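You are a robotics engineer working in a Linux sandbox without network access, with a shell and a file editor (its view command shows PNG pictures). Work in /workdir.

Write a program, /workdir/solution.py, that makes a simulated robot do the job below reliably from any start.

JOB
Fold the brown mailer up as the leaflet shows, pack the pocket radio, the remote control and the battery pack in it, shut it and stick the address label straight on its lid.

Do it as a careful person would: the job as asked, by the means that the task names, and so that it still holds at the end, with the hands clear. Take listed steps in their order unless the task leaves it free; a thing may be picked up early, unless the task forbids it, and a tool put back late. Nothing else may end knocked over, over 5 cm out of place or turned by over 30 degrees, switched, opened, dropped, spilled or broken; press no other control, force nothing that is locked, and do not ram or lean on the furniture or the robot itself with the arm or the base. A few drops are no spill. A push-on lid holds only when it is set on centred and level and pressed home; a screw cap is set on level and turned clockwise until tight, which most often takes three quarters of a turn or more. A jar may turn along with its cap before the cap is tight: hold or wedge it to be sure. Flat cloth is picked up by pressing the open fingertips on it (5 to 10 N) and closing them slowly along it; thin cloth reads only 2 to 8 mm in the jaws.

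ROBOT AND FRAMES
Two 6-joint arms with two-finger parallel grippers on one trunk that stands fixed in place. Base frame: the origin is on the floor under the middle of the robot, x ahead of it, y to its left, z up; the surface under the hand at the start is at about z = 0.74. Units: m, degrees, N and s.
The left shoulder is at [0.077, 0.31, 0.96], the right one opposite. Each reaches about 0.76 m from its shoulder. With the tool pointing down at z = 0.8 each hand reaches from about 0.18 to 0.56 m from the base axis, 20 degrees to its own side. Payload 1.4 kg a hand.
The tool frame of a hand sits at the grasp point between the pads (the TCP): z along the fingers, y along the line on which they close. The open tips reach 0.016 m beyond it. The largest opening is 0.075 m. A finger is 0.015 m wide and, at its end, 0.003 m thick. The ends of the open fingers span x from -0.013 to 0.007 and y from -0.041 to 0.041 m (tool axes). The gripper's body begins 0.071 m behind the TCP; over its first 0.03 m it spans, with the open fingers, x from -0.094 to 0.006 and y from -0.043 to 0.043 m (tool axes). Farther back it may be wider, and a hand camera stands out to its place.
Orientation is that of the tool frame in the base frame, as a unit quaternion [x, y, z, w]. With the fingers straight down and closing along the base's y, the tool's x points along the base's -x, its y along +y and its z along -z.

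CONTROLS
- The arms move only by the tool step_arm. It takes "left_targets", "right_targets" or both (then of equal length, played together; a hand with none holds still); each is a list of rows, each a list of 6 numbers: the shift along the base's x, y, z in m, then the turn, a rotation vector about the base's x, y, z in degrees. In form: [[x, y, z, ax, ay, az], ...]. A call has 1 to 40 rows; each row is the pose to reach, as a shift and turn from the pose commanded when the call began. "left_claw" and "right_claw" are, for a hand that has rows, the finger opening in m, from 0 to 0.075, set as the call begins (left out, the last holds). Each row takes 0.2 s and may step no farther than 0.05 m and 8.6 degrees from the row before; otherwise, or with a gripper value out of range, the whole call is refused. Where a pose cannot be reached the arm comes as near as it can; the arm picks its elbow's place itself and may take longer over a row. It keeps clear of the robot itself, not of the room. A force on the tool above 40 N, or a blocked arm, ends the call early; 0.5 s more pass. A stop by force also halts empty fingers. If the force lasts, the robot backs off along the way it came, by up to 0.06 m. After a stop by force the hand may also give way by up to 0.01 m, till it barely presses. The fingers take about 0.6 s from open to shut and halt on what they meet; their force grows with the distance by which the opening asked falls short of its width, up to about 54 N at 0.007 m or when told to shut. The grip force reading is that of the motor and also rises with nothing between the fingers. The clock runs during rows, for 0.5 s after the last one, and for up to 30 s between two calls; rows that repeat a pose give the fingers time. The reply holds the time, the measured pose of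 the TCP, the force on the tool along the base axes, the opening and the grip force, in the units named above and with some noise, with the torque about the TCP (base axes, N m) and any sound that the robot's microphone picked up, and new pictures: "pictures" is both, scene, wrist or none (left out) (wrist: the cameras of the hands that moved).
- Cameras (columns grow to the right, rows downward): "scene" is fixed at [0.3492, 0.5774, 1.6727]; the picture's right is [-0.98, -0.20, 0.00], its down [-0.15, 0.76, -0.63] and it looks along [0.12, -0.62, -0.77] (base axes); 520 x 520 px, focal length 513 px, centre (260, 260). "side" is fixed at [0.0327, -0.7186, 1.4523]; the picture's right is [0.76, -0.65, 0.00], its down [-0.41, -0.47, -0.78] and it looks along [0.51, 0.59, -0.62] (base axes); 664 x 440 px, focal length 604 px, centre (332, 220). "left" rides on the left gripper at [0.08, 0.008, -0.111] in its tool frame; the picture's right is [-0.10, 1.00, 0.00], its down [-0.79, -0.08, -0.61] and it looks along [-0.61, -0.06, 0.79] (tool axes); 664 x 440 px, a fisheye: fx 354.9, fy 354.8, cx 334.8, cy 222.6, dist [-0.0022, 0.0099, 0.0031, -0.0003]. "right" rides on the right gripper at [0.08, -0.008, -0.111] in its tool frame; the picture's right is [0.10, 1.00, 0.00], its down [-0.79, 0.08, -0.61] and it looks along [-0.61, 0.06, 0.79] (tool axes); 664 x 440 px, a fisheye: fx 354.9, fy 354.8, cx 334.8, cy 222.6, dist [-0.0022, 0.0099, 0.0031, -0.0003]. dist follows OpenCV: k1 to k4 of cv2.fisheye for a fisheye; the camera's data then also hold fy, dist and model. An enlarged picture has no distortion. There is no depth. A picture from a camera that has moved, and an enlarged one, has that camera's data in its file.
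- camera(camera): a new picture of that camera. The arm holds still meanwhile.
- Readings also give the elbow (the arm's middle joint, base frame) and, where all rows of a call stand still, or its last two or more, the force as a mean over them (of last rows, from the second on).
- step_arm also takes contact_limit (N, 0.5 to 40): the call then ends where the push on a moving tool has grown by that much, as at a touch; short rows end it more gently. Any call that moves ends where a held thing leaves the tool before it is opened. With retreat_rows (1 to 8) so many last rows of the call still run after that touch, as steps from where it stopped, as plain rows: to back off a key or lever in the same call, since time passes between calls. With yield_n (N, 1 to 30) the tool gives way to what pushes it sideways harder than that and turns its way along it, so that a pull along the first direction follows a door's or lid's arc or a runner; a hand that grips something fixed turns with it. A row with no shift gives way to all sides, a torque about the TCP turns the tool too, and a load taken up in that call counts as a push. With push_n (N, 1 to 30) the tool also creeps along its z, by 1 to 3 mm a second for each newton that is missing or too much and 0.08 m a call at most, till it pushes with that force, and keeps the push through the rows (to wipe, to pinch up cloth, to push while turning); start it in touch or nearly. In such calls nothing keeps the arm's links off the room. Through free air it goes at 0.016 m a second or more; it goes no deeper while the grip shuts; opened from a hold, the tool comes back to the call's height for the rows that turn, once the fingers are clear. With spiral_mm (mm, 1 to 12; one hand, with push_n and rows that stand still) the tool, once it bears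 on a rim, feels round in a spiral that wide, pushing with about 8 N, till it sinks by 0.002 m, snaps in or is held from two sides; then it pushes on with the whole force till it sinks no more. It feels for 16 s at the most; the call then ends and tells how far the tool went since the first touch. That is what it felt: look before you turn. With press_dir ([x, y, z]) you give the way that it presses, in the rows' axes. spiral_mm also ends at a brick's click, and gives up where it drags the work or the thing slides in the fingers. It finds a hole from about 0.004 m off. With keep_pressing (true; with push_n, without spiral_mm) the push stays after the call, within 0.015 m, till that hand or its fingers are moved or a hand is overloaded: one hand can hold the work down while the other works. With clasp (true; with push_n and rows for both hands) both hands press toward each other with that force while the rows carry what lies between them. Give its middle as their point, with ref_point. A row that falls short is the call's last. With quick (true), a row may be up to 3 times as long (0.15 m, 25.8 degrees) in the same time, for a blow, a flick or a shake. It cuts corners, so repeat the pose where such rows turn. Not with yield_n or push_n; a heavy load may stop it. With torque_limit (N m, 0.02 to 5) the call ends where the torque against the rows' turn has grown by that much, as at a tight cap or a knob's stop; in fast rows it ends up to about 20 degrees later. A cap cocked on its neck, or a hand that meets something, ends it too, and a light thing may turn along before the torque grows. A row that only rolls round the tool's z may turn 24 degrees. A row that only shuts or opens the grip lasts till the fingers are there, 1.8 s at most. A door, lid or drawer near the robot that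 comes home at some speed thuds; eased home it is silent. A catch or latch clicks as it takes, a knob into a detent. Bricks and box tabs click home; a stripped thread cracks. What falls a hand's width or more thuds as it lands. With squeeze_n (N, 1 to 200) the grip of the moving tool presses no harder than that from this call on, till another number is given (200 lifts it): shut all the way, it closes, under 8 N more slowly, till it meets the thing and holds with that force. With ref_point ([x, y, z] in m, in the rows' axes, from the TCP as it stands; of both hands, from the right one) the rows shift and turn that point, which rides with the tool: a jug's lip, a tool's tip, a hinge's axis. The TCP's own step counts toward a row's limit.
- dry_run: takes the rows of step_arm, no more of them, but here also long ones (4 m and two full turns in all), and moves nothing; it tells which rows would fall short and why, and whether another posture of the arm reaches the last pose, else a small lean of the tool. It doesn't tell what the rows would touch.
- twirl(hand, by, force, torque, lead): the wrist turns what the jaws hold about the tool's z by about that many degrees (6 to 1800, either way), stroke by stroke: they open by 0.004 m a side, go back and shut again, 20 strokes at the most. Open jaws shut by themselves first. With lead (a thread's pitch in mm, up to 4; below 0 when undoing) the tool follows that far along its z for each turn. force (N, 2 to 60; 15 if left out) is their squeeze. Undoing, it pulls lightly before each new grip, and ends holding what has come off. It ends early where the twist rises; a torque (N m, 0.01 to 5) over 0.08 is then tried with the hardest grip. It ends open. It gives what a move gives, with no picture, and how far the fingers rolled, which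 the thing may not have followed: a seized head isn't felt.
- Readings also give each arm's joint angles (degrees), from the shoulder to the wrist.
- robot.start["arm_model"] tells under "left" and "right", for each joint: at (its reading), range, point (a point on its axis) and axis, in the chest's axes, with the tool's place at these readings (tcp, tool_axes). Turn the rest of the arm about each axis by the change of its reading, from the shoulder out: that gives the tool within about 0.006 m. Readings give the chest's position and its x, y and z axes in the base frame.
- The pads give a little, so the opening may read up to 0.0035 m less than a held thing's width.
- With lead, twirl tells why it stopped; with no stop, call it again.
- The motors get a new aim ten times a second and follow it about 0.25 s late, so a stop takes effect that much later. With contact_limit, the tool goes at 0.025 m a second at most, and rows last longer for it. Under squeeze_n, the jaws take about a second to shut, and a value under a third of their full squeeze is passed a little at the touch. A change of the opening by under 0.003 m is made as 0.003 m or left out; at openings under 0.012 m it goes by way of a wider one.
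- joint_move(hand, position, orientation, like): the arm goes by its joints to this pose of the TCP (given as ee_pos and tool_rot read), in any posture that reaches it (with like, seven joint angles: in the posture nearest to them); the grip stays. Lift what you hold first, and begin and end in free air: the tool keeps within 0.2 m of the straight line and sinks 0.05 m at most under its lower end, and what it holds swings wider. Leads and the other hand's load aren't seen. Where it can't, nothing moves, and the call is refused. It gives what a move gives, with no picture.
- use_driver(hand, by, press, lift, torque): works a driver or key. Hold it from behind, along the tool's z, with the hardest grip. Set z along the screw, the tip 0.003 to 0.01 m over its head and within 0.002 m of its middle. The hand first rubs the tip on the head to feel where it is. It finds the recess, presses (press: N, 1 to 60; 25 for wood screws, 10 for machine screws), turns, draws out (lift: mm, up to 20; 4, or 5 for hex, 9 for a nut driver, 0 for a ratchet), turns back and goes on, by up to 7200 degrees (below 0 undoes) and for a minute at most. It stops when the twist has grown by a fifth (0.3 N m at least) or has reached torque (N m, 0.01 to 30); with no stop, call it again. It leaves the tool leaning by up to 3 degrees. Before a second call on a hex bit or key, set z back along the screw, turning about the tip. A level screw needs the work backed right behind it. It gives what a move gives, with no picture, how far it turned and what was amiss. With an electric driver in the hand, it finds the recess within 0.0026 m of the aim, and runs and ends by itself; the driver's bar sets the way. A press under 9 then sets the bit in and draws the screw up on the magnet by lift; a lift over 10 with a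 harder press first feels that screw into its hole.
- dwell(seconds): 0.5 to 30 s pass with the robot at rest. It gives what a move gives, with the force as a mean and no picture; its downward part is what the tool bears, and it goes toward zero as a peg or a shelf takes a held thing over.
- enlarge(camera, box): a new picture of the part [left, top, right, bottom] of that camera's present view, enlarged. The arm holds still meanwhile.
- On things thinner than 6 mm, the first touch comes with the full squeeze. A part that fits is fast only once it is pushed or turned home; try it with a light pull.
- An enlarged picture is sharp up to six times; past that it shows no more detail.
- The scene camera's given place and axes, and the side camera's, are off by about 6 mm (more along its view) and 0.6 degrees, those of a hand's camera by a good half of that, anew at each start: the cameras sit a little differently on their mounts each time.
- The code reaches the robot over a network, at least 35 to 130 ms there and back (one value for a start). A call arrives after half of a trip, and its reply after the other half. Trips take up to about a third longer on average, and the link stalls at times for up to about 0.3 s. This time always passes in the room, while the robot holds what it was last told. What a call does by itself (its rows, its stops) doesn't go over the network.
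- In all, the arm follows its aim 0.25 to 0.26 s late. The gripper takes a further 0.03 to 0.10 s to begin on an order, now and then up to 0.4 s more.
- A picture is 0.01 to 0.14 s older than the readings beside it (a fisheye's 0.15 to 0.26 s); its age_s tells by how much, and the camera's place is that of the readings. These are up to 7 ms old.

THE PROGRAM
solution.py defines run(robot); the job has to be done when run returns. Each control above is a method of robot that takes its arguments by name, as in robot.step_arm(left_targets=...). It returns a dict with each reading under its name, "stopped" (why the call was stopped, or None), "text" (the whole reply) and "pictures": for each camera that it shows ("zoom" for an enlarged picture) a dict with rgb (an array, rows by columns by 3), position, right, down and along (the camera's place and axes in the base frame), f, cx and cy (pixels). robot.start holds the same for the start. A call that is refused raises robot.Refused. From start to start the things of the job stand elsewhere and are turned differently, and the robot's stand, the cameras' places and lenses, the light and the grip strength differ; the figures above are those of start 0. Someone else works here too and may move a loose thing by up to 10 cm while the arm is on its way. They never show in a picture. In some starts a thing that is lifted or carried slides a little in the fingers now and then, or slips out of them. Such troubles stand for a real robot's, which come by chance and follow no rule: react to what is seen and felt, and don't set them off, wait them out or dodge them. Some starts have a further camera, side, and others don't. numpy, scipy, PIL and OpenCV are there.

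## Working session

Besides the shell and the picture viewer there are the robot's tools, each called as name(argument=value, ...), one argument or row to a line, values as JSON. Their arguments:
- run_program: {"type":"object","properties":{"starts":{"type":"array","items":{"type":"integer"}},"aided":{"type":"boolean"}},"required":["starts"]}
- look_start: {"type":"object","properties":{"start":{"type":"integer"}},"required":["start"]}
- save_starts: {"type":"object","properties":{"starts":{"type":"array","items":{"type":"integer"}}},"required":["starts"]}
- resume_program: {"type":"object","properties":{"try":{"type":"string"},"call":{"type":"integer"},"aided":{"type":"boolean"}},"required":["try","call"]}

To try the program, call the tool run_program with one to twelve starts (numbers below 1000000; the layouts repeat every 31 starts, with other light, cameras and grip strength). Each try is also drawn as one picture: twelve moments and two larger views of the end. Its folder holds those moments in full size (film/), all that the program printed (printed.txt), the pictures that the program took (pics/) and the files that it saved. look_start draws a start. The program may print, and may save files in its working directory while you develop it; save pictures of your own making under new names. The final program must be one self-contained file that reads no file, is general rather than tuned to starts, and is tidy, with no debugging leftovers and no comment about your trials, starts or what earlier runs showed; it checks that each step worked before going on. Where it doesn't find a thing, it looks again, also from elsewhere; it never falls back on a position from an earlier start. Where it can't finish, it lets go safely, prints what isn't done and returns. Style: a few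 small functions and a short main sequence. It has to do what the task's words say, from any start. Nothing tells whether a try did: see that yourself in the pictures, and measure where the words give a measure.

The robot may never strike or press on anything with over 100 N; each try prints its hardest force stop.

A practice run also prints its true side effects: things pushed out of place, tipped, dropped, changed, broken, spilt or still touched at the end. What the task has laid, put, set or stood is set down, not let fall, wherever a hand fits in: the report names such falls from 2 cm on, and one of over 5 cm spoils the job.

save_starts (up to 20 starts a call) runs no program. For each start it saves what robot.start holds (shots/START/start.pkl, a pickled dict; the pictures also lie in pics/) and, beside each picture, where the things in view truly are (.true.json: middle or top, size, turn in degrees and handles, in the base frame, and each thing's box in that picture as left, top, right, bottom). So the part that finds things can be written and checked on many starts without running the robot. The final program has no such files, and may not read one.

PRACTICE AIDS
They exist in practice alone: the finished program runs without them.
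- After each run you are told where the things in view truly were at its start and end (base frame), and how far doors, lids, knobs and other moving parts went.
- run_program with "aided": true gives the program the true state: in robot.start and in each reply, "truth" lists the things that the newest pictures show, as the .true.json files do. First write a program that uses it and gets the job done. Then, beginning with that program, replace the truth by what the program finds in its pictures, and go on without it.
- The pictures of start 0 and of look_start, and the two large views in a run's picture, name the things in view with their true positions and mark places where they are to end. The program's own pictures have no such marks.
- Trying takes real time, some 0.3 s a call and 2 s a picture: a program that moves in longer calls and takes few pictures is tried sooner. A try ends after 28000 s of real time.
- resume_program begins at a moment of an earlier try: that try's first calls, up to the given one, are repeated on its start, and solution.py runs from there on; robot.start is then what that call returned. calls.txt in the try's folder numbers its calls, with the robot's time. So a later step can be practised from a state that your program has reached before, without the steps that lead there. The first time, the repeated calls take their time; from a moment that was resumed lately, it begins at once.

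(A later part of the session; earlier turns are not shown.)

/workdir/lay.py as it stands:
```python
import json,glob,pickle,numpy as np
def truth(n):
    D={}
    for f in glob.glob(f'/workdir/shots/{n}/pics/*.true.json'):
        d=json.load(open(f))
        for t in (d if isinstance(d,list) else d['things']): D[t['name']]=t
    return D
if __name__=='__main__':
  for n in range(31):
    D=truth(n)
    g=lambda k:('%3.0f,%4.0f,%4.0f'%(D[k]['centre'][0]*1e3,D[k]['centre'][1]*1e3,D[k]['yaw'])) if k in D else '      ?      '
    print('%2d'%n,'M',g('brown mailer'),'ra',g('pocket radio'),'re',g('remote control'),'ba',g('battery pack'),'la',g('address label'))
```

```bash
cd /workdir && cat src/p4_job.py src/p9_main.py; cat dv/base.py; cat sub.py
```

```text
# ---------------------------------------------------------------- the job's state

SIZES = {"pocket radio": (90, 54, 16), "remote control": (124, 38, 16), "battery pack": (52, 30, 16)}


class Job(Robot):
    """The robot with what it knows of the mailer and the other things."""

    def __init__(self, link):
        super().__init__(link)
        self.mailer = Sheet("brown", mailer_panels(), 1.35, 2.7)
        self.fold, self.loose = self.mailer.state, {}
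        keys = {place: (None, (0, 0), (1, 0), np.add(rectangle(6, 6), place))
                for place in product(np.linspace(-52.2, 22.2, 7), (-10.4, 0, 10.4))}
        self.items = {"pocket radio": Sheet.plain("red", 90, 54, 8, 16), "remote control": Sheet("keys", keys, 16),
                      "battery pack": Sheet.plain("blue", 52, 30, 8, 12)}
        self.label = Sheet.plain("white", 100, 91, 75)
        self.label.yaws, self.label.least_match = (-135, -44), .55
        self.edge, self.views, self.last_taken = None, [], None

    @property
    def box(self):
        return self.mailer.place

    def tip(self, arm, at=(0, 0, 0)):
        """Where a point of a tool is in the mailer's frame."""
        return self.box.local(arm.point(at))

    def expect(self, name, angle, doubt=12):
        """Note what a fold should be by now; one with no doubt is fixed from here on."""
        self.fold[name] = angle
        self.loose = {key: value for key, value in (self.loose | {name: doubt}).items() if value}

    def look(self, *arms, or_else=()):
        """Correct the mailer's place and folds by what these hands' cameras show.

        or_else lists other states, as they would be had the last move failed.
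        """
        self.views = [View(self, arm) for arm in arms or self.arms]
        before, cover, results = dict(self.fold), coverage(self.mailer, self.views), []
        for guess in {}, *or_else:
            for shift, more, turn in (5, 1, 0), (20, 1.5, 0), (50, 1.5, 0), (50, 1.5, 25), (50, 1.5, -25):
                self.fold.update(before | guess)
                self.fold["yaw"] += turn
                folds = {name: more * doubt for name, doubt in (self.loose | dict.fromkeys(guess, 15)).items()}
                match = fit(self.mailer, self.views, folds | {"x": shift, "y": shift, "yaw": 1 + shift / 4})
                results.append((cover(self.fold) - 30 * bool(guess), match, dict(self.fold), dict(self.mailer.doubt)))
                if match > .85 - shift / 400:
                    break
        _, self.match, state, doubts = max(results, key=lambda result: result[0])
        self.fold.update(state if self.match > .6 else before)
        if self.match <= .6:
            raise Trouble("the mailer does not look as it should")
        self.loose = {name: max(4, doubts[name]) for name in self.loose}

    def ear_angle(self, name):
        """The fold of an ear, by its border against the card behind it; None if it isn't turned in."""
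        angles = np.arange(36, 109, 3)
        scores = np.array([self.views[0].contrast(self.mailer, self.fold | {name: angle}, name) for angle in angles])
        return angles[scores.argmax()] if scores.max() > np.median(scores) + .035 else None

    def review(self, *or_else):
        """Take both hands off to the sides and look."""
        self.step_back(*self.arms, claw=75)
        self.look(or_else=or_else)

    def lookout(self, arm):
        """A place beside and above the mailer from which a hand sees it."""
        place = Place(*np.clip(self.box.pose, (385, -100, -95), (450, 60, -85)))
        return place.aim((arm.side * 190, -35, 150), pointing(arm.side, 35, 12, -X))

    def step_back(self, *arms, claw=None):
        self.travel({arm: self.lookout(arm) for arm in arms}, claw=claw, rest=1)

    def let_go(self, arm, opening, up=80):
        self.go(arm, arm.aim.slack(), claw=opening, rest=2)
        self.go(arm, arm.aim.shifted(up * Z))

    def press(self, goals, force):
        """Come down slowly, each hand on its aim, and bear on what the fingertips meet."""
        self.move({arm: [aim.shifted(15 * Z)] for arm, aim in goals.items()})
        self.move({arm: [aim.shifted(-2 * Z)] for arm, aim in goals.items()}, step=5)
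        self.move({arm: [Aim(vec(*aim.tip[:2], arm.point()[2]), aim.axes, vec(0, 0, -force, 0, 0, 0))]
                   for arm, aim in goals.items()})


def viewpoint(job, arm, spot, height):
    """An aim with a clear way to it, from which a hand sees a thing at a spot above its fingers; or None."""
    outward, card = np.degrees(np.arctan2(*(spot - arm.shoulder[:2])[::-1])) / 2 - 90, job.mailer.posed(job.fold)[0]
    for turn, pitch in product((0, 45, 90), (0, -10, -20, -30)):
        tool = spin(2, outward + arm.side * turn) @ closing_x(1, 0, pitch)
        aim = Aim(vec(*spot, TABLE + height + 25) - tool @ (-42, 0, 138), tool, np.zeros(6))
        if headroom(job, arm, [aim], 75) > 24 and min(clearance(arm, at, 75, card) for at in arm.swing(aim, 6)) > 12:
            return aim
    return None


def settle(view, thing):
    """Correct a thing's place by a few millimetres."""
    thing.match = fit(thing, [view], {"x": 3, "y": 3, "yaw": 4}, (.5, .1), (5, 4, 3))


def seen_near(view, thing, spot, yaws, reach=130):
    """Whether a view shows a thing near a spot; if so, its place is set."""
    if search(thing, view, spot - reach, spot + reach, yaws, 2, .12) < .5:
        return False
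    settle(view, thing)
    return True


def lies_at(view, thing, pose, tolerance):
    """Whether a view shows such a thing at that pose, within so many mm and degrees."""
    thing = deepcopy(thing)
    thing.put(*pose)
    settle(view, thing)
    seen = thing.match > .33 or seen_near(view, thing, pose[:2], pose[2] + np.arange(-12, 13, 4))
    return seen and np.abs(thing.place.pose - pose).max() < tolerance


def spot_in(view, thing, spot):
    """Whether a view shows all of a thing clearly; the remote's keys fit both ways round, so its body decides."""
    if not seen_near(view, thing, spot, range(*thing.yaws, 4), 250):
        return False
    if thing.tint == "keys":
        body, (x, y, yaw) = Sheet.plain(None, 122, 36, 15), thing.place.pose
        flipped = dict(x=x - 30 * cos(yaw), y=y - 30 * sin(yaw), yaw=yaw + 180)
        if view.contrast(body, thing.state | flipped | {"face": 0}, "face") > view.contrast(body, thing.state | {"face": 0}, "face") + .02:
            thing.put(**flipped)
    return thing.match > thing.least_match and sample(view.clear, view.project(thing.posed(thing.state)[0])).mean() > .93


def find(job, arm, things, around):
    """Look from one spot after another, round a point, until each of the things is seen."""
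    for step in (0, 0), (80, -60), (-70, 40), (-160, -10), (50, 90), (-50, -110), (-90, 130), (130, 20), (-210, -70), (0, 170):
        spot = np.clip(around + vec(1, -arm.side) * step, (230, -600), (620, 600))
        if aim := viewpoint(job, arm, spot, max(thing.height for thing in things.values())):
            job.travel({arm: aim}, claw=75, rest=1)
            view = View(job, arm)
            things = {name: thing for name, thing in things.items() if not spot_in(view, thing, spot)}
        if not things:
            return
    raise Trouble("not found: " + ", ".join(things))


def survey(job):
    """Look at the flat mailer from many poses to learn where the hands truly are; find all things."""
    views = []
    for aims in zip(survey_poses(-1), survey_poses(1)):
        job.travel(dict(zip(job.arms, aims)), claw=75, rest=1)
        views += [View(job, arm) for arm in job.arms]
    calibrate(job, job.mailer, views)
    job.edge = table_edge(views)
    find(job, job.left, job.items, vec(470, 290))
    find(job, job.right, {"address label": job.label}, vec(480, -410))


def blocks(job):
    """The label feeder and the things that still lie on the table, each as its place and size."""
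    feeder = Place(*job.label.place.base(27 * Y)[:2], job.label.state["yaw"])
    return {name: (thing.place, SIZES[name]) for name, thing in job.items.items()} | {"feeder": (feeder, (124, 146, 75))}


def neighbours(job, but=None):
    """Points round the tops of those blocks."""
    tops = [(Sheet.plain(None, *size), place) for name, (place, size) in blocks(job).items() if name != but]
    return np.concatenate([np.zeros((1, 3))] + [top.posed(top.state | state_at(place.pose))[0] for top, place in tops])


def headroom(job, arm, aims, opening=0, but=None):
    """How far an arm at these aims stays from the other things, the trunk and its joints' limits."""
    trunk = list(product((115, 140, 163), range(-400, 401, 20), (815, 845, 868)))
    shoulder = [arm.shoulder + (125 * cos(a), 125 * sin(a), z) for a in range(-90, 91, 10) for z in (-90, -50, -15)]
    points = np.r_[neighbours(job, but), trunk, shoulder]
    return min(2 * arm.margin(*aims), *[clearance(arm, aim, opening, points) for aim in aims])


def leeway(job, start, goal):
    """How far the mailer stays from its neighbours at the goal and, less strictly, on its way there."""
    gaps = []
    for pose in np.linspace(start, goal, 6)[1:]:
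        card = job.mailer.posed(job.fold | state_at(pose))[0]
        card = card[card[:, 2] < TABLE + 25]
        gaps.append(min((abs(place.local(card)) - np.divide(size, 2))[:, :2].max(1).min() for place, size in blocks(job).values()))
    return min(gaps[-1], min(gaps) + 10)


def roomy_y(job, x, yaw, wish):
    """The y nearest the wish at which the mailer lies well clear of its neighbours."""
    return max(job.fold["y"] + np.arange(-60, 61, 10),
               key=lambda y: min(22, leeway(job, job.box.pose, (x, y, yaw))) - abs(y - wish) / 10)


# ---------------------------------------------------------------- the main sequence

def withdraw(job):
    """Open both hands a little and draw them back and up, clear of the mailer."""
    for arm in job.arms:
        for back, up in (0, 0), (25, 10), (20, 0), (0, 45), (0, 45), (0, 45):
            with suppress(Trouble):
                if arm.aim.tip[2] < TABLE + 145:
                    job.go(arm, arm.aim.shifted(up * Z - back * arm.aim.axes[:, 2]),
                           claw=None if back or up else arm.opening + 20, step=15, rest=1)


def attempt(job, step):
    """Do a step; after trouble let go, look afresh and go on with what is left of it."""
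    for tries_left in range(4, -1, -1):
        try:
            if tries_left < 4 and job.edge:
                job.loose = {name: max(10, doubt) for name, doubt in job.loose.items()}
                job.review(*STEPS[step])
            return step(job)
        except Trouble as trouble:
            print(f"{step.__name__}: {trouble}")
            withdraw(job)
            if not tries_left:
                raise


def states(names, *angles):
    return [dict(zip(names, row)) for row in angles]


STEPS = {       # each step, with the states in which trouble may leave the mailer
    survey: [],
    raise_walls: states(("front", "back"), (10, 0), (45, 0), (45, 45), (80, 45)),
    fold_left: states(("left outer", "front"), (0, 80), (40, 80)),
    fold_right: states(("right outer", "front"), (0, 80), (40, 80)),
    lock_left: states((*side_panels("left"), "back"), (42, 3, 0, 50), (47, 47, 47, 50), (90, 90, 90, 88)),
    lock_right: states(side_panels("right"), (42, 3, 0), (47, 47, 47), (90, 90, 90)),
    pack: [],
    shut: states(("lid", "flap", *WINGS), (2, 0, 0, 0), (15, 0, 55, 55), (27, 0, 86, 86), (60, 15, 86, 86),
                 (42, 65, 86, 86), (67, 105, 86, 86), (91, 89, 86, 86)),
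    lay_label: [],
    press_label: []}


def run(robot):
    job = Job(robot)
    for done, step in enumerate(STEPS):
        try:
            attempt(job, step)
        except Trouble:
            print("not done:", ", ".join(step.__name__ for step in list(STEPS)[done:]))
            return
    print("the mailer is folded, packed, shut and labelled")


import pickle, time, sys, glob, traceback, copy
np.set_printoptions(precision=1, suppress=True, linewidth=200)
LOG=open('log.txt','w',buffering=1)
import types; sys.modules['sol']=types.ModuleType('sol')
for _n,_c in list(globals().items()):
    if isinstance(_c,type) and _c.__module__==__name__: _c.__module__='sol'; setattr(sys.modules['sol'],_n,_c)
_print=print
def log(*a): _print(*a,file=LOG)
def short(n): return ''.join(w[0].upper() if w in('left','right') else w[:2] for w in n.split())
def print(*a,**k):
    _print(*a,**k); log('PRINT',*a)
class Link:
    def __init__(s, r): s.r=r; s.start=r.start; s.Refused=r.Refused; s.n=0; s.truth={}; s.last=r.start; s.pics=0
    def __getattr__(s, n):
        if n.startswith('__'): raise AttributeError(n)
        def f(**k):
            a=getattr(s.r,n)(**k); s.last=a if 'time_s' in a else s.last; s.call=a; s.n+=1; s.pics+=len(a.get('pictures') or ())
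            if a.get('pictures'): s.truth.update({t['name']:t for t in a.get('truth') or ()})
            return a
        return f
def true_folds(T):
    D={}
    for n,t in T.items():
        if 'now' in t:
            n=n[13:].replace(' wall top',' top').replace(' wall','').replace('tuck ','').replace('lid wing','wing'); D[n]=t['now']
    return D
def where():
    return '<'.join('%s:%d'%(f.name,f.lineno) for f in traceback.extract_stack()[::-1] if f.name not in('where','step_back','review','fold_left','fold_right','lock_left','lock_right','raise_walls','shear','play','move','go','both','travel','dlook','dplay','run','<module>','<lambda>','attempt','dfind','drive') and 'solution' in f.filename)
def dump(job):
    link,job.link=job.link,None
    try: return pickle.dumps({k:v for k,v in job.__dict__.items() if k!='views'})
    finally: job.link=link
_look,_play,_View,_find=Job.look,Robot.play,View,find
SEEN=[]; CASES=[]; JOB=[]
class View(_View):
    def __init__(s,robot,arm,picture=None):
        super().__init__(robot,arm,picture); SEEN.append(dict(arm=arm.name,q=arm.q,read=arm.read,lens={k:v for k,v in s.lens.items() if k!='rgb'},jpg=cv2.imencode('.png',s.lens['rgb'])[1]))
def dlook(job,*a,**k):
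    job.link.truth={}; SEEN.clear(); before=dump(job); b=dict(job.fold); t=time.process_time(); err=None
    try: r=_look(job,*a,**k)
    except Trouble as e: err=e
    T=job.link.truth; F=true_folds(T); m=T.get('brown mailer')
    CASES.append(dict(job=before,seen=list(SEEN),truth=copy.deepcopy(T),where=where(),after=dict(job.fold)))
    txt=' '.join('%s=%.0f>%.0f(%s)~%.0f'%(short(n),b[n],job.fold[n],'%.0f'%F[n] if n in F else '?',job.mailer.doubt.get(n,0)) for n in job.mailer.panels if abs(job.fold[n])>2.5 or abs(F.get(n,0))>2.5)
    log('LOOK',len(CASES)-1,'#%d'%job.link.n,where(),'m%.2f'%getattr(job,'match',0),'%.1fs'%(time.process_time()-t),vec(b['x'],b['y'],b['yaw']),'>',job.box.pose,'err',job.box.pose-vec(m['centre'][0]*1e3,m['centre'][1]*1e3,m['yaw']) if m else '?',txt)
    if err: raise err
    return r
Job.look=dlook
_ear=Job.ear_angle
def dear(job,name):
    a=_ear(job,name); log('EAR',name,a,true_folds(job.link.truth).get(name)); return a
Job.ear_angle=dear
def dfind(job,arm,things,*a):
    job.link.truth={}; SEEN.clear(); before=dump(job)
    try: return _find(job,arm,things,*a)
    finally:
        T=job.link.truth; CASES.append(dict(job=before,seen=list(SEEN),truth=copy.deepcopy(T),where=where()))
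        for n,t in things.items(): log('FIND',len(CASES)-1,len(SEEN),n,t.place.pose,t.place.pose-vec(*np.array(T[n]['centre'][:2])*1e3,T[n]['yaw']) if n in T else '?')
find=dfind
_sn=seen_near
def seen_near(view,thing,spot,*a):
    b=copy.deepcopy(thing); r=_sn(view,thing,spot,*a); w=where()
    if 'spot_in' not in w: CASES.append(dict(job=dump(JOB[0]),seen=SEEN[-1:],truth=copy.deepcopy(JOB[0].link.truth),where=w,thing=b,args=(spot,*a)))
    log('NEAR',len(CASES)-1,w[15:55],r,thing.place.pose[:2]-spot,round(thing.state['yaw']),'m%.2f'%getattr(thing,'match',0)); return r
def keep(job,arm=None):
    job.link.truth={}; View(job,arm or job.right)
    CASES.append(dict(job=dump(job),seen=SEEN[-1:],truth=copy.deepcopy(job.link.truth),where=where())); log('KEEP',len(CASES)-1,where())
def dplay(job,rows,options):
    e=''
    try: _play(job,rows,options)
    except Trouble as x: e='!! '+str(x); raise
    finally:
        log('  #%d t%.0f'%(job.link.n,job.link.last['time_s']),where(),*['%s%s>%s o%.1f f%s s%.0f'%(a.name[0].upper(),job.box.local(rows[a][-1].tip).round().astype(int),job.tip(a).round().astype(int),a.opening,(job.box.axes.T@a.force()).round().astype(int),a.strain) for a in rows],job.link.last.get('heard') or '',e,(job.link.last.get('stopped') or '')[:40],*['other s%.0f'%a.strain for a in job.arms if a not in rows and a.aim.load.any()])
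        if WATCH&{f.name for f in traceback.extract_stack()}: watch(job)
AT=[]; WATCH=set(); CAMS=['scene']
def watch(job):
    job.link.truth={}; last=job.link.last
    for c in CAMS:
        if c in job.link.start['pictures'] or c in('left','right','scene'): job.link.camera(camera=c)
    job.link.last=last
    T=job.link.truth; F=true_folds(T); m=T.get('brown mailer')
    def tb(n):
        if 'brown mailer '+n not in T or not m: return ''
        return ' %s@%s'%(short(n),Place(m['centre'][0]*1e3,m['centre'][1]*1e3,m['yaw']).local(np.array(T['brown mailer '+n]['centre'])*1e3).round(1))
    log('    W',*[tb(n) for n in AT],' '.join('%s=%.0f'%(short(n),v) for n,v in F.items() if abs(v)>2.5 and (n in job.loose or abs(v-job.fold.get(n,0))>8)),(job.box.pose-vec(m['centre'][0]*1e3,m['centre'][1]*1e3,m['yaw'])).round() if m else '')
Robot.play=dplay
def drive(r,FROM=None,upto=99,steps=None):
    job=Job(Link(r)); JOB[:]=[job]; first=0; marks=[]; t0=time.time()
    if r.start['time_s']>0:
        for f in glob.glob(f'/workdir/runs/{FROM}_*/marks.pkl'):
            for t,k,n,state,pos in pickle.load(open(f,'rb')):
                if abs(t-r.start['time_s'])<.06 and np.allclose(pos,r.start['left_ee_pos'],atol=3e-4): job.__dict__.update(pickle.loads(state),link=job.link); first=k; job.link.n=n
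        assert first,'no mark'
    try:
        for k,step in list(enumerate(STEPS))[first:upto] if steps is None else enumerate(steps,first):
            log('STEP',k,step.__name__); attempt(job,step)
            job.link.dwell(seconds=.5); marks.append((job.link.last['time_s'],k+1,job.link.n,dump(job),job.link.last['left_ee_pos'])); log('MARK',k+1,'call',job.link.n,'t',job.link.last['time_s'],'real %.0f'%(time.time()-t0),'pics',job.link.pics)
        print('all done',job.link.n,'calls')
    except Trouble as e: print('FAILED',k,step.__name__,e); log('FAILED',e)
    except Exception: _print(traceback.format_exc()[-900:]); log(traceback.format_exc())
    job.link.truth={}
    for c in job.link.start['pictures'] if 'truth' in r.start and r.start['time_s']==0 else ('scene','left','right'): job.link.camera(camera=c)
    T=job.link.truth; m=T.get('brown mailer')
    if m:
        B=Place(m['centre'][0]*1e3,m['centre'][1]*1e3,m['yaw']); log('END',B.pose,' '.join('%s=%.0f'%(short(n),v) for n,v in true_folds(T).items()),*['%s%s%+.0f'%(short(n),B.local(np.array(T[n]['centre'])*1e3).round(),(T[n]['yaw']-m['yaw']+90)%180-90) for n in('address label',*SIZES) if n in T])
    pickle.dump(marks,open('marks.pkl','wb')); pickle.dump(CASES,open('cases.pkl','wb'))
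def sub(p,*pairs):
    p=p if '/' in p or p.endswith('.py') else __import__('glob').glob('/workdir/src/%s*.py'%p)[0]
    s=open(p).read()
    for a,b in zip(pairs[::2],pairs[1::2]):
        assert a in s,(p,a); s=s.replace(a,b)
    open(p,'w').write(s)
```

```bash
cd /workdir && grep -h "out of reach" runs/1[23]*/log.txt | sed 's/.*!!//' | sort | uniq -c | sort -rn | head -20; ./lg 136_start18 | cut -c1-230 | sed -n 1,90p
```

```text
      3  right hand out of reach, approached as far as the arm can: row 1 (row 1: the arm would meet the other arm; short by 0.022 m and 1.0 degrees) 
      2 PRINT pack: left hand out of reach, approached as far as the arm can: row 1 (row 1: the arm would meet the robot's body; short by 0.005 m and 0.0 degrees)
      2  left hand out of reach, approached as far as the arm can: row 1 (row 1: the arm would meet the robot's body; short by 0.005 m and 0.0 degrees) 
      1 PRINT shut: left hand out of reach, approached as far as the arm can: row 10 (row 10: joint 4 at its end (1 is at the shoulder); short by 0.005 m and 3.0 degrees)
      1 PRINT shut: left hand out of reach, approached as far as the arm can: row 10 (row 10: joint 4 at its end (1 is at the shoulder); short by 0.004 m and 2.0 degrees)
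      1 PRINT raise_walls: right hand out of reach, approached as far as the arm can: row 1 (row 1: the arm can't take that pose from this posture; short by 0.0 m and 3.0 degrees)
      1 PRINT FAILED 6 pack left hand out of reach, approached as far as the arm can: row 1 (row 1: the arm would meet the robot's body; short by 0.005 m and 0.0 degrees)
      1 FAILED left hand out of reach, approached as far as the arm can: row 1 (row 1: the arm would meet the robot's body; short by 0.005 m and 0.0 degrees)
      1  right hand out of reach, approached as far as the arm can: row 2 (row 2: the arm would meet the other arm; short by 0.009 m and 0.0 degrees) 
      1  right hand out of reach, approached as far as the arm can: row 1 (row 1: the arm can't take that pose from this posture; short by 0.0 m and 3.0 degrees) 
      1  left hand out of reach, approached as far as the arm can: row 10 (row 10: joint 4 at its end (1 is at the shoulder); short by 0.005 m and 3.0 degrees) 
      1  left hand out of reach, approached as far as the arm can: row 10 (row 10: joint 4 at its end (1 is at the shoulder); short by 0.004 m and 2.0 degrees) 
STEP 0 survey
NEAR -1 spot_in:845<find:862<survey:876 False [92. -120.] -8 m0.00
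NEAR -1 spot_in:845<find:862<survey:876 True [-58.1 -87.9] -62 m0.81
NEAR -1 spot_in:845<find:862<survey:876 True [27.1 -141.3] -97 m0.52
NEAR -1 spot_in:845<find:862<survey:876 False [76. -120.] -12 m0.00
NEAR -1 spot_in:845<find:862<survey:876 True [-93. -170.9] -100 m0.71
FIND 0 3 pocket radio [307. 159.1 -99.9] [8. 0.1 -0.9]
FIND 0 3 remote control [411.9 202.1 -62.1] [9.9 -1.9 -1.1]
FIND 0 3 battery pack [497.1 148.7 -96.9] [9.1 -2.3 -0.9]
NEAR 0 spot_in:845<find:862<survey:877 True [-64.2 -116.1] -94 m1.00
FIND 1 1 address label [415.8 -526.1 -93.9] [4.8 -6.1 0.1]
MARK 1 call 30 t 41.6 real 57 pics 18
STEP 1 raise_walls
LOOK 2 #33 lay_out:957 m0.99 [366.7 -122. -125.3] > [368. -122.5 -125.2] err [6. -1.5 -0.2] 
LOOK 3 #42 lay_out:964 m0.96 [376.5 -150.8 -100.2] > [370.4 -153.8 -103.2] err [5.4 -2.8 -0.2] 
LOOK 4 #51 lay_out:964 m0.96 [380. -163.8 -90.] > [376.5 -164.8 -92.6] err [5.5 -2.8 -0.6] 
LOOK 5 #62 raise_front:1035 m0.96 [376.5 -164.8 -92.6] > [375.6 -165. -92.8] err [5.6 -3. -0.8] 
LOOK 6 #73 raise_front:1035 m0.95 [375.6 -165. -92.8] > [374.9 -165. -92.9] err [5.9 -2. 0.1] 
LOOK 7 #84 raise_front:1035 m0.95 [374.9 -165. -92.9] > [374.6 -165.5 -93.3] err [5.6 -2.5 -0.3] fr=12>3(2)
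LOOK 8 #95 raise_front:1035 m0.96 [374.6 -165.5 -93.3] > [374.1 -165.7 -93.4] err [6.1 -2.7 -0.4] fr=12>14(16)
PRINT raise_walls: right hand out of reach, approached as far as the arm can: row 1 (row 1: the arm can't take that pose from this posture; short by 0.0 m and 3.0 degrees)
LOOK 9 #111 m0.96 [374.1 -165.7 -93.4] > [380.9 -161.5 -93.7] err [4.9 -3.5 -0.7] fr=44>49(50)
LOOK 10 #120 steady:1061<slide:1056<raise_back:1084 m0.97 [321. -161.5 -95.] > [314. -160.7 -95.4] err [7. -0.7 -0.4] fr=80>80(81)
LOOK 11 #143 steady:1061<slide:1056<raise_back:1116 m0.95 [385. -150.7 -92.] > [381.5 -152.6 -91.9] err [7.5 -0.6 0.1] fr=80>75(81) ba=49>52(48)
LOOK 12 #162 overbend_front:1152 m0.92 [381.5 -152.6 -91.9] > [403.8 -157.8 -79.5] err [0.8 -1.8 -0.5] fr=87>68(67) ba=52>51(?)
PRINT raise_walls: the front wall does not stay up
LOOK 13 #165 m0.95 [403.8 -157.8 -79.5] > [407.5 -158.3 -79.2] err [4.5 -2.3 -0.2] fr=68>66(67) ba=51>52(?)
LOOK 14 #175 raise_front:1035 m0.86 [407.5 -158.3 -79.2] > [442.7 -144.2 -76.] err [-2.3 -5.2 -1.] fr=66>60(57) ba=52>45(?)
PRINT raise_walls: stopped in row 4 (left hand): the arm was blocked (hand on something outside); the commanded pose is now the measured one
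LOOK 15 #199 m0.95 [442.7 -144.2 -76.] > [453.8 -141.8 -70.1] err [4.8 -2.8 -0.1] fr=75>74(74) ba=45>49(?)
LOOK 16 #222 overbend_front:1152 m0.92 [453.8 -141.8 -70.1] > [514.5 -118. -67.2] err [5.5 -3. -0.2] fr=87>18(20) ba=49>51(?)
PRINT raise_walls: the front wall does not stay up
LOOK 17 #225 m0.93 [514.5 -118. -67.2] > [514.9 -117.7 -67.1] err [5.9 -2.7 -0.1] fr=18>18(20) ba=51>51(?)
LOOK 18 #238 raise_front:1035 m0.93 [514.9 -117.7 -67.1] > [515.8 -119.4 -66.3] err [5.8 -3.4 -0.3] fr=44>34(36) ba=51>53(?)
PRINT raise_walls: stopped in row 4 (left hand): the arm was blocked (hand on something outside); the commanded pose is now the measured one
PRINT FAILED 1 raise_walls stopped in row 4 (left hand): the arm was blocked (hand on something outside); the commanded pose is now the measured one
FAILED stopped in row 4 (left hand): the arm was blocked (hand on something outside); the commanded pose is now the measured one
END [526. -109. -67.] Rfrea=0 Rou=0 fr=36 Lwi=1 Rto=-0 Rbaea=0 Rin=-0 li=6 Rwi=1 Lbaea=1 adla[333. -266. 75.]-27 pora[-335. -104. 8.]-32 reco[-337. 8. 8.]+6 bapa[-259. 71. 8.]-31
  #104 t180 let_go:799<raise_front:1034 R[ 60 -91  45]>[ 55 -71  56] o50.0 f[0 0 0] s1  !! right hand out of reach, approached as far as the arm can: row 1 (row 1: the arm can't take that pose from th
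  #186 t330 sweep:1135<overbend_front:1139 R[ 61 -50  52]>[ 64 -31  60] o34.0 f[0 0 0] s1 L[-50  28   7]>[-46  31   8] o0.0 f[0 0 0] s3  !! stopped in row 4 (left hand): the arm was blocked (hand on s
  #250 t451 sweep:1135<overbend_front:1139 R[ 60 -50  52]>[ 62 -46  58] o34.0 f[0 0 0] s1 L[-50  28   8]>[-42  35  10] o0.0 f[0 0 0] s2  !! stopped in row 4 (left hand): the arm was blocked (hand on s
  #259 t463 withdraw:1846 R[ 87 -47 150]>[ 87 -39 105] o54.2 f[ 0 -2  0] s5  !! the right arm can't reach [ 508. -218.  875.] 
  #259 t463 withdraw:1846 R[ 87 -47 150]>[ 87 -39 105] o54.2 f[ 0 -2  0] s5  !! the right arm can't reach [ 508. -218.  875.] 
  #259 t463 withdraw:1846 R[ 87 -47 150]>[ 87 -39 105] o54.2 f[ 0 -2  0] s5  !! the right arm can't reach [ 508. -218.  875.] 
```

```bash
cd /workdir && d=$(ls -d runs/136_start18*); grep -n "" $d/log.txt | sed -n '/#143/,/#163/p' | cut -d: -f2- | cut -c1-200; d=$(ls -d runs/136_start17*); echo; grep "overbend_front" $d/log.txt | cut -c1-200
```

```text
LOOK 11 #143 steady:1061<slide:1056<raise_back:1116 m0.95 0.1s [ 385.  -150.7  -92. ] > [ 381.5 -152.6  -91.9] err [ 7.5 -0.6  0.1] fr=80>75(81)~0 ba=49>52(48)~0
  #144 t250 hold_down:1075<overbend_front:1124 L[-90  28 128]>[-90  27 128] o0.0 f[1 0 0] s4    other s8
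  #145 t251 hold_down:1076<overbend_front:1124 L[-50  28  93]>[-51  27  92] o0.0 f[1 0 0] s5    other s8
  #146 t252 press:804<hold_down:1077<overbend_front:1124 L[-50  28  18]>[-50  27  18] o0.0 f[ 0  0 -1] s2    other s8
  #147 t254 press:805<hold_down:1077<overbend_front:1124 L[-50  28   1]>[-49  29   7] o0.0 f[ 1  0 -2] s3    other s8
  #148 t255 press:806<hold_down:1077<overbend_front:1124 L[-50  28   7]>[-53  28   3] o0.0 f[ -2  -1 -19] s22    other s8
  #149 t257 sweep:1135<overbend_front:1139 R[ 66 -50  52]>[ 69 -36  55] o34.2 f[-1  3  1] s4 L[-50  28   7]>[-52  29   3] o0.0 f[ -3  -5 -16] s19   
  #150 t261 sweep:1135<overbend_front:1140 R[66 14 12]>[69 -7 16] o34.6 f[ -4   8 -22] s18 L[-50  28   7]>[-51  31   3] o0.0 f[ -3  -3 -17] s20   
  #151 t262 overbend_front:1143 R[66 14 12]>[ 70 -20   7] o34.9 f[ -3   8 -24] s16    other s19
  #152 t264 overbend_front:1143 R[66 14 12]>[ 70 -20   6] o34.9 f[ -3   8 -28] s22    other s20
  #153 t265 overbend_front:1143 R[66 14 12]>[ 71 -20   6] o34.9 f[ -3   8 -32] s26    other s20
  #154 t267 overbend_front:1143 R[66 14 12]>[ 71 -21   5] o34.9 f[ -3   7 -36] s29    other s20
  #155 t268 overbend_front:1143 R[66 14 12]>[ 72 -21   4] o34.9 f[ -3   7 -39] s32    other s20
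  #156 t271 overbend_front:1144 R[66 14 12]>[ 72 -21   4] o34.9 f[ -2   7 -39] s31    other s20
  #158 t278 sweep:1135<overbend_front:1146 R[ 66 -54  51]>[ 66 -47  51] o34.0 f[ 1 -2  2] s3 L[-50  28   7]>[-50  35   3] o0.0 f[ -3  -3 -17] s21   
  #158 t278 sweep:1135<overbend_front:1146 R[ 66 -54  51]>[ 66 -47  51] o34.0 f[ 1 -2  2] s3 L[-50  28   7]>[-50  35   3] o0.0 f[ -3  -3 -17] s21   
  #159 t281 overbend_front:1147 R[ 66 -54 111]>[ 66 -50 111] o34.0 f[ 0 -1  2] s2 L[-180    8  137]>[-188    4  131] o0.0 f[3 1 1] s5   
  #160 t284 overbend_front:1152 L[-243  -33  150]>[-251  -40  142] o74.5 f[ 3  2 -3] s3 R[137 -33 150]>[136 -28 150] o74.9 f[0 0 1] s2   
LOOK 12 #162 overbend_front:1152 m0.92 1.6s [ 381.5 -152.6  -91.9] > [ 403.8 -157.8  -79.5] err [ 0.8 -1.8 -0.5] fr=87>68(67)~1 ba=52>51(?)~1
PRINT raise_walls: the front wall does not stay up
  #163 t288  L[-249   -6  150]>[-249   -7  151] o74.5 f[ 4  2 -5] s1 R[129 -42 150]>[130 -41 150] o74.9 f[-1  0  0] s2   

  #117 t194 hold_down:1075<overbend_front:1124 L[-90  28 128]>[-91  26 126] o0.0 f[0 0 1] s4    other s10
  #118 t195 hold_down:1076<overbend_front:1124 L[-50  28  93]>[-52  26  93] o0.0 f[0 0 0] s4    other s11
  #119 t196 press:804<hold_down:1077<overbend_front:1124 L[-50  28  18]>[-51  26  17] o0.0 f[ 1  0 -1] s3    other s10
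  #120 t197 press:805<hold_down:1077<overbend_front:1124 L[-50  28   1]>[-50  27   6] o0.0 f[ 2  1 -3] s3    other s11
  #121 t199 press:806<hold_down:1077<overbend_front:1124 L[-50  28   6]>[-52  22   1] o0.0 f[ -2  -1 -19] s21    other s10
  #122 t200 sweep:1135<overbend_front:1139 R[ 64 -50  52]>[ 69 -38  52] o34.3 f[0 3 3] s5 L[-50  28   6]>[-49  21   1] o0.0 f[ -4  -5 -17] s20   
  #123 t204 sweep:1135<overbend_front:1140 R[64 14 12]>[66 14 29] o34.3 f[ -7   8 -25] s23 L[-50  28   6]>[-50  23   1] o0.0 f[ -4  -3 -18] s20   
  #124 t206 overbend_front:1143 R[64 14 12]>[66 18 20] o34.3 f[ -4   6 -25] s20    other s19
  #125 t207 overbend_front:1143 R[64 14 12]>[67 18 19] o34.3 f[ -4   6 -29] s26    other s19
  #126 t208 overbend_front:1143 R[64 14 12]>[67 16 16] o34.3 f[ -3   6 -32] s30    other s18
  #127 t210 overbend_front:1143 R[64 14 12]>[68 13 13] o34.3 f[ -3   6 -35] s32    other s20
  #128 t213 overbend_front:1144 R[64 14 12]>[68 13 12] o34.3 f[ -3   6 -34] s33    other s19
  #129 t217 sweep:1135<overbend_front:1146 R[ 64 -54  51]>[ 66 -52  47] o33.9 f[ 0 -1  2] s4 L[-50  28   6]>[-51  24   1] o0.0 f[ -3  -2 -19] s21   
  #130 t220 overbend_front:1147 R[ 64 -54 111]>[ 65 -53 108] o33.9 f[0 0 1] s2 L[-180    8  136]>[-185    8  134] o0.0 f[0 0 0] s4   
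  #131 t224 overbend_front:1152 L[-190  -35  150]>[-191  -38  148] o74.9 f[-1  0  1] s2 R[190 -35 150]>[190 -35 150] o74.5 f[0 0 0] s2   
LOOK 10 #133 overbend_front:1152 m0.97 0.6s [417.  -79.4 -92.5] > [423.2 -83.  -88.8] err [-3.8 -3.   0.2] fr=87>95(?)~1 ba=49>50(?)~0 Lfrea=-45>-45(-45)~1 Rfrea=-45>-45(-45)~1
```

```bash
cd /workdir && cat src/p2_eyes.py | sed -n 1,150p; cat dev.py | head -70; cat dr
```

```text
# ---------------------------------------------------------------- shapes

def rectangle(length, width):
    return [(a * length / 2, b * width / 2) for a, b in ((-1, -1), (1, -1), (1, 1), (-1, 1))]


def mailer_panels():
    """Each panel's parent, a point and the direction of its hinge, and its outline when flat."""
    def both_halves(half):
        return half + [(-x, y) for x, y in half[::-1]]

    ear = [(95, 57), (142, 57.5), (145, 60), (145, 104), (120, 119), (95, 120)]
    panels = {
        "base": (None, (0, 0), (1, 0), rectangle(196.6, 108)),
        "front": ("base", (0, -54), (-1, 0), both_halves([(3, -112), (7, -114.5), (10, -121.5), (95, -121.5), (95, -54)])),
        "back": ("base", (0, 54), (1, 0), both_halves([(95, 54), (95, 122.2)])),
        "lid": ("back", (0, 122.2), (1, 0), both_halves([(87.3, 122.2), (87.3, 227.4)])),
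        "flap": ("lid", (0, 227.4), (1, 0), both_halves([(83, 227.4), (83, 271), (80.5, 280), (74, 286.5), (65, 289)]))}
    right = {
        "front ear": ("front", 95, [(x, -y) for x, y in ear]),
        "back ear": ("back", 95, ear),
        "outer": ("base", 98.3, [(98.3, -55), (166.3, -55), (166.3, 55), (98.3, 55)]),
        "top": ("outer", 166.3, [(166.3, -51.5), (173.1, -51.5), (173.1, 51.5), (166.3, 51.5)]),
        "inner": ("top", 173.1, [(173.1, -51.5), (240, -48.5), (240, 48.5), (173.1, 51.5)]),
        "wing": ("lid", 87.3, [(87.3, 125), (104, 128.5), (120, 138), (135, 151.5), (147, 168), (147, 199), (87.3, 219.5)])}
    for (name, (parent, hinge, outline)), (word, s) in product(right.items(), (("left", -1), ("right", 1))):
        panels[f"{word} {name}"] = (parent if parent in panels else f"{word} {parent}", (s * hinge, 0), (0, -s),
                                    [(s * x, y) for x, y in outline])
    return panels


def state_at(pose):
    return dict(zip(("x", "y", "yaw"), map(float, pose)))


class Sheet:
    """Hinged panels of one tint; its state is its place and the angle of each fold."""

    def __init__(self, tint, panels, height, thickness=0.0):
        self.tint, self.panels, self.height, self.thickness = tint, panels, height, thickness
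        self.state = dict.fromkeys(["x", "y", "yaw", *panels], 0.0)
        self.doubt, self.yaws, self.least_match = {}, (-180, 0), .3
        samples = []
        for k, (*_, outline) in enumerate(panels.values()):
            for a, b in zip(np.array(outline), np.roll(outline, -1, 0)):
                length = np.linalg.norm(b - a)
                samples += [(k, *(a + t * (b - a)), 0, *(b - a) / length, 0)
                            for t in np.linspace(0, 1, int(length / 6) + 2)[:-1]]
        self.owner, self.points, self.along = np.split(np.array(samples), [1, 4], 1)
        self.owner = self.owner.ravel().astype(int)

    @classmethod
    def plain(cls, tint, length, width, height, thickness=0):
        return cls(tint, {"face": (None, (0, 0), (1, 0), rectangle(length, width))}, height, thickness)

    @property
    def place(self):
        return Place(self.state["x"], self.state["y"], self.state["yaw"])

    def put(self, x, y, yaw):
        self.state.update(x=x, y=y, yaw=yaw)
        return self.place

    def posed(self, state, points=None):
        """Points round all panels in the base frame, with the axes of the panel of each."""
        frames = {None: (spin(2, state["yaw"]), vec(state["x"], state["y"], TABLE + self.height))}
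        for name, (parent, hinge, (a, b), _) in self.panels.items():
            R, origin = frames[parent]
            folded = R @ spin(abs(b), (a + b) * state[name])
            frames[name] = folded, origin + (R - folded) @ vec(*hinge, 0)
        R, origin = (np.array([frames[name][i] for name in self.panels])[self.owner] for i in (0, 1))
        return np.einsum("nij,nj->ni", R, self.points if points is None else points) + origin, R

    def draw(self, pixels, shape):
        mask = np.zeros(shape, np.uint8)
        for k in range(len(self.panels)):
            cv2.fillPoly(mask, [np.round((pixels[self.owner == k] - .5) * 8).astype(np.int32)], 1, shift=3)
        return mask


def block(low, high):
    return np.array(list(product(*zip(low, high))), float)


def hulls(arm, q, opening):
    """Corners of convex parts round an arm: fingers, rail, motor, camera, wrist and forearm."""
    _, elbow, forearm, wrist, hand = arm.links(arm.bent(q))
    finger = np.r_[block((-7, -1, 1), (7, 4, 1)), block((-93, -1, -70), (7, 24, -70))] + Y * opening / 2
    parts = [(hand, finger), (hand, finger * vec(1, -1, 1)), (hand, block((-97, -50, -101), (8, 50, -72))),
             (hand, block((-74, -30, -215), (-14, 30, -100))), (hand, block((-18, -22, -152), (96, 22, -116))),
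             (wrist, block((-94, -32, -32), (32, 32, 32))), (forearm, block((-34, -38, -34), (34, 38, 74))),
             (elbow, block((-34, -34, -40), (34, 34, FORE)))]
    return [corners @ R.T + origin + arm.shift for (origin, R), corners in parts]


def clearance(arm, aim, opening, points):
    """About how far an arm at an aim stays from all these points."""
    if arm.margin(aim) < 0:
        return -99
    faces = [ConvexHull(part).equations for part in hulls(arm, arm.joints(aim), opening)]
    return min((points @ planes[:, :3].T + planes[:, 3]).max(1).min() for planes in faces)


# ---------------------------------------------------------------- pictures

CHROMA = {"brown": (.145, .23), "red": (.85, .03), "blue": (-.42, -.47)}    # log R/G, log G/B, against the table


def sample(image, pixels):
    x, y = (pixels - .5).astype(np.float32).reshape(len(pixels), -1, 2).transpose(2, 0, 1)
    return cv2.remap(image, x, y, cv2.INTER_LINEAR).reshape(pixels.shape[:-1])


def disc(radius):
    return cv2.getStructuringElement(cv2.MORPH_ELLIPSE, (2 * int(radius) + 1,) * 2)


class View:
    """A picture from a hand's camera, and where that camera truly was."""

    def __init__(self, robot, arm, picture=None):
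        self.lens = picture or robot.link.camera(camera=arm.name)["pictures"][arm.name]
        self.arm, self.q = arm, arm.q
        (tip, R), other = arm.read, robot.other(arm)
        self.mount = (R.T @ (np.array(self.lens["position"]) * 1e3 - tip),
                      R.T @ np.array([self.lens[key] for key in ("right", "down", "along")]).T)
        logs = np.log(cv2.GaussianBlur(self.lens["rgb"].astype(np.float32), (0, 0), .9) + 8)
        self.light, self.chroma = logs.mean(-1), logs[..., :2] - logs[..., 1:]
        grey = (abs(self.chroma - (.03, .06)) < (.1, .11)).all(-1) & (self.light > 4.4)
        self.chroma -= np.median(self.chroma[grey], 0) if grey.any() else 0
        self.in_way = (arm, arm.q, arm.opening, 3), (other, other.q, other.opening, None)
        self.locate()
        self.hide_arms()

    def hide_arms(self):
        """Mark the pixels that the robot's own parts may cover."""
        self.clear = np.pad(np.ones_like(self.light)[1:-1, 1:-1], 1)
        for arm, q, opening, count in self.in_way:
            for part in hulls(arm, q, opening)[:count]:
                points = np.linspace(part[:, None], part[None], 7).reshape(-1, 3)
                points = points[(points - self.position) @ self.axes[:, 2] > 0]
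                if len(points):
                    cv2.fillConvexPoly(self.clear, cv2.convexHull(self.project(points).astype(np.int32)), 0)
        self.clear = cv2.erode(self.clear, disc(6))

    def locate(self):
        tip, R = self.arm.pose(self.q)
        self.position = tip + R @ (self.mount[0] + self.arm.mounting[:3])
import pickle,glob,sys,time
for f in sorted(glob.glob('/workdir/src/p*.py')): exec(compile(open(f).read(),f,'exec'))
from lay import truth
np.set_printoptions(precision=2,suppress=True,linewidth=170)
class Still:
    def __init__(s,n): s.start=pickle.load(open(f'/workdir/shots/{n}/start.pkl','rb'))
def start(n):
    r=Robot(Still(n)); return r,[View(r,a,r.link.start['pictures'][a.name]) for a in r.arms]
def tile(ims,cols,fn='v/a.png',sc=1):
    ims=[cv2.resize(i,None,fx=sc,fy=sc,interpolation=cv2.INTER_AREA) for i in ims]; ims+=[ims[0]*0]*(-len(ims)%cols)
    cv2.imwrite(fn,np.vstack([np.hstack(ims[i:i+cols]) for i in range(0,len(ims),cols)])[...,::-1])
def saved(run,n):
    r,_=start(n); K=pickle.load(open(f'runs/{run}_start{n}/views.pkl','rb')); V=[]
    for k in K[:14]:
        a=getattr(r,k['arm']); a.q,a.read,a.opening=k['q'],k['read'],75; r.other(a).q=k['other']; v=View(r,a,k['lens']); v.k=k; V.append(v)
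    return r,V,Sheet('brown',mailer_panels(),1.35,2.7)
sys.modules['sol']=sys.modules[__name__]
class Replay:
    def __init__(s,c): s.start=Still(0).start; s.seen=list(c['seen'])
    def camera(s,camera):
        p=next(p for p in s.seen if p['arm']==camera); return {'pictures':{camera:dict(p['lens'],rgb=cv2.imdecode(p['jpg'],1))}}
def case(run,k):
    c=pickle.load(open(glob.glob(f'/workdir/runs/{run}*/cases.pkl')[0],'rb'))[k]; job=Job(Replay(c)); job.__dict__.update(pickle.loads(c['job']),link=job.link); return job,c
def overlay(view,sheet,state=None,col=(0,255,0)):
    im=view.lens['rgb'].copy(); px=view.project(sheet.posed(state or sheet.state)[0])
    for k in range(len(sheet.panels)): cv2.polylines(im,[np.round((px[sheet.owner==k]-.5)*8).astype(np.int32)],True,col,1,cv2.LINE_AA,3)
    return im
def view_of(job,p):
    a=getattr(job,p['arm']); L=p['lens']
    if 'q' in p: a.q,a.read=p['q'],p['read']
    else:
        Rc=np.array([L[k] for k in('right','down','along')]).T; r0=Robot(Still(0)); v0=View(r0,getattr(r0,p['arm']),r0.link.start['pictures'][p['arm']])
        R=Rc@v0.mount[1].T; tip=np.array(L['position'])*1e3-R@v0.mount[0]; a.read=(tip,R); a.q=a.inverse(tip,R)
    return View(job,a,dict(L,rgb=cv2.imdecode(p['jpg'],1)))
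#!/bin/bash
# dry run over all layouts on both cores, merged
cd /workdir; python3 dry.py $(seq 0 2 30) -dump0 "$@" > /tmp/d0 2>&1 & python3 dry.py $(seq 1 2 29) -dump1 "$@" > /tmp/d1 2>&1; wait; cat /tmp/d0 /tmp/d1
python3 - "$@" <<'PY'
import pickle,sys
R={}
for k in '01':
    for key,d in pickle.load(open('/tmp/dry'+k+'.pkl','rb')).items(): R.setdefault(key,{}).update(d)
opt=[a[1:] for a in sys.argv[1:] if a not in('-pose','-late','-later')]; M={}
for (w,what),d in R.items():
    if opt and not any(o in w for o in opt): continue
    v=sorted(d.items(),key=lambda x:x[1]); M.setdefault(w,[]).append('%s n%d %s'%(what,len(v),' '.join('%d:%d'%x for x in v[:2])))
for w,m in M.items(): print(w,' | '.join(m))
PY
```

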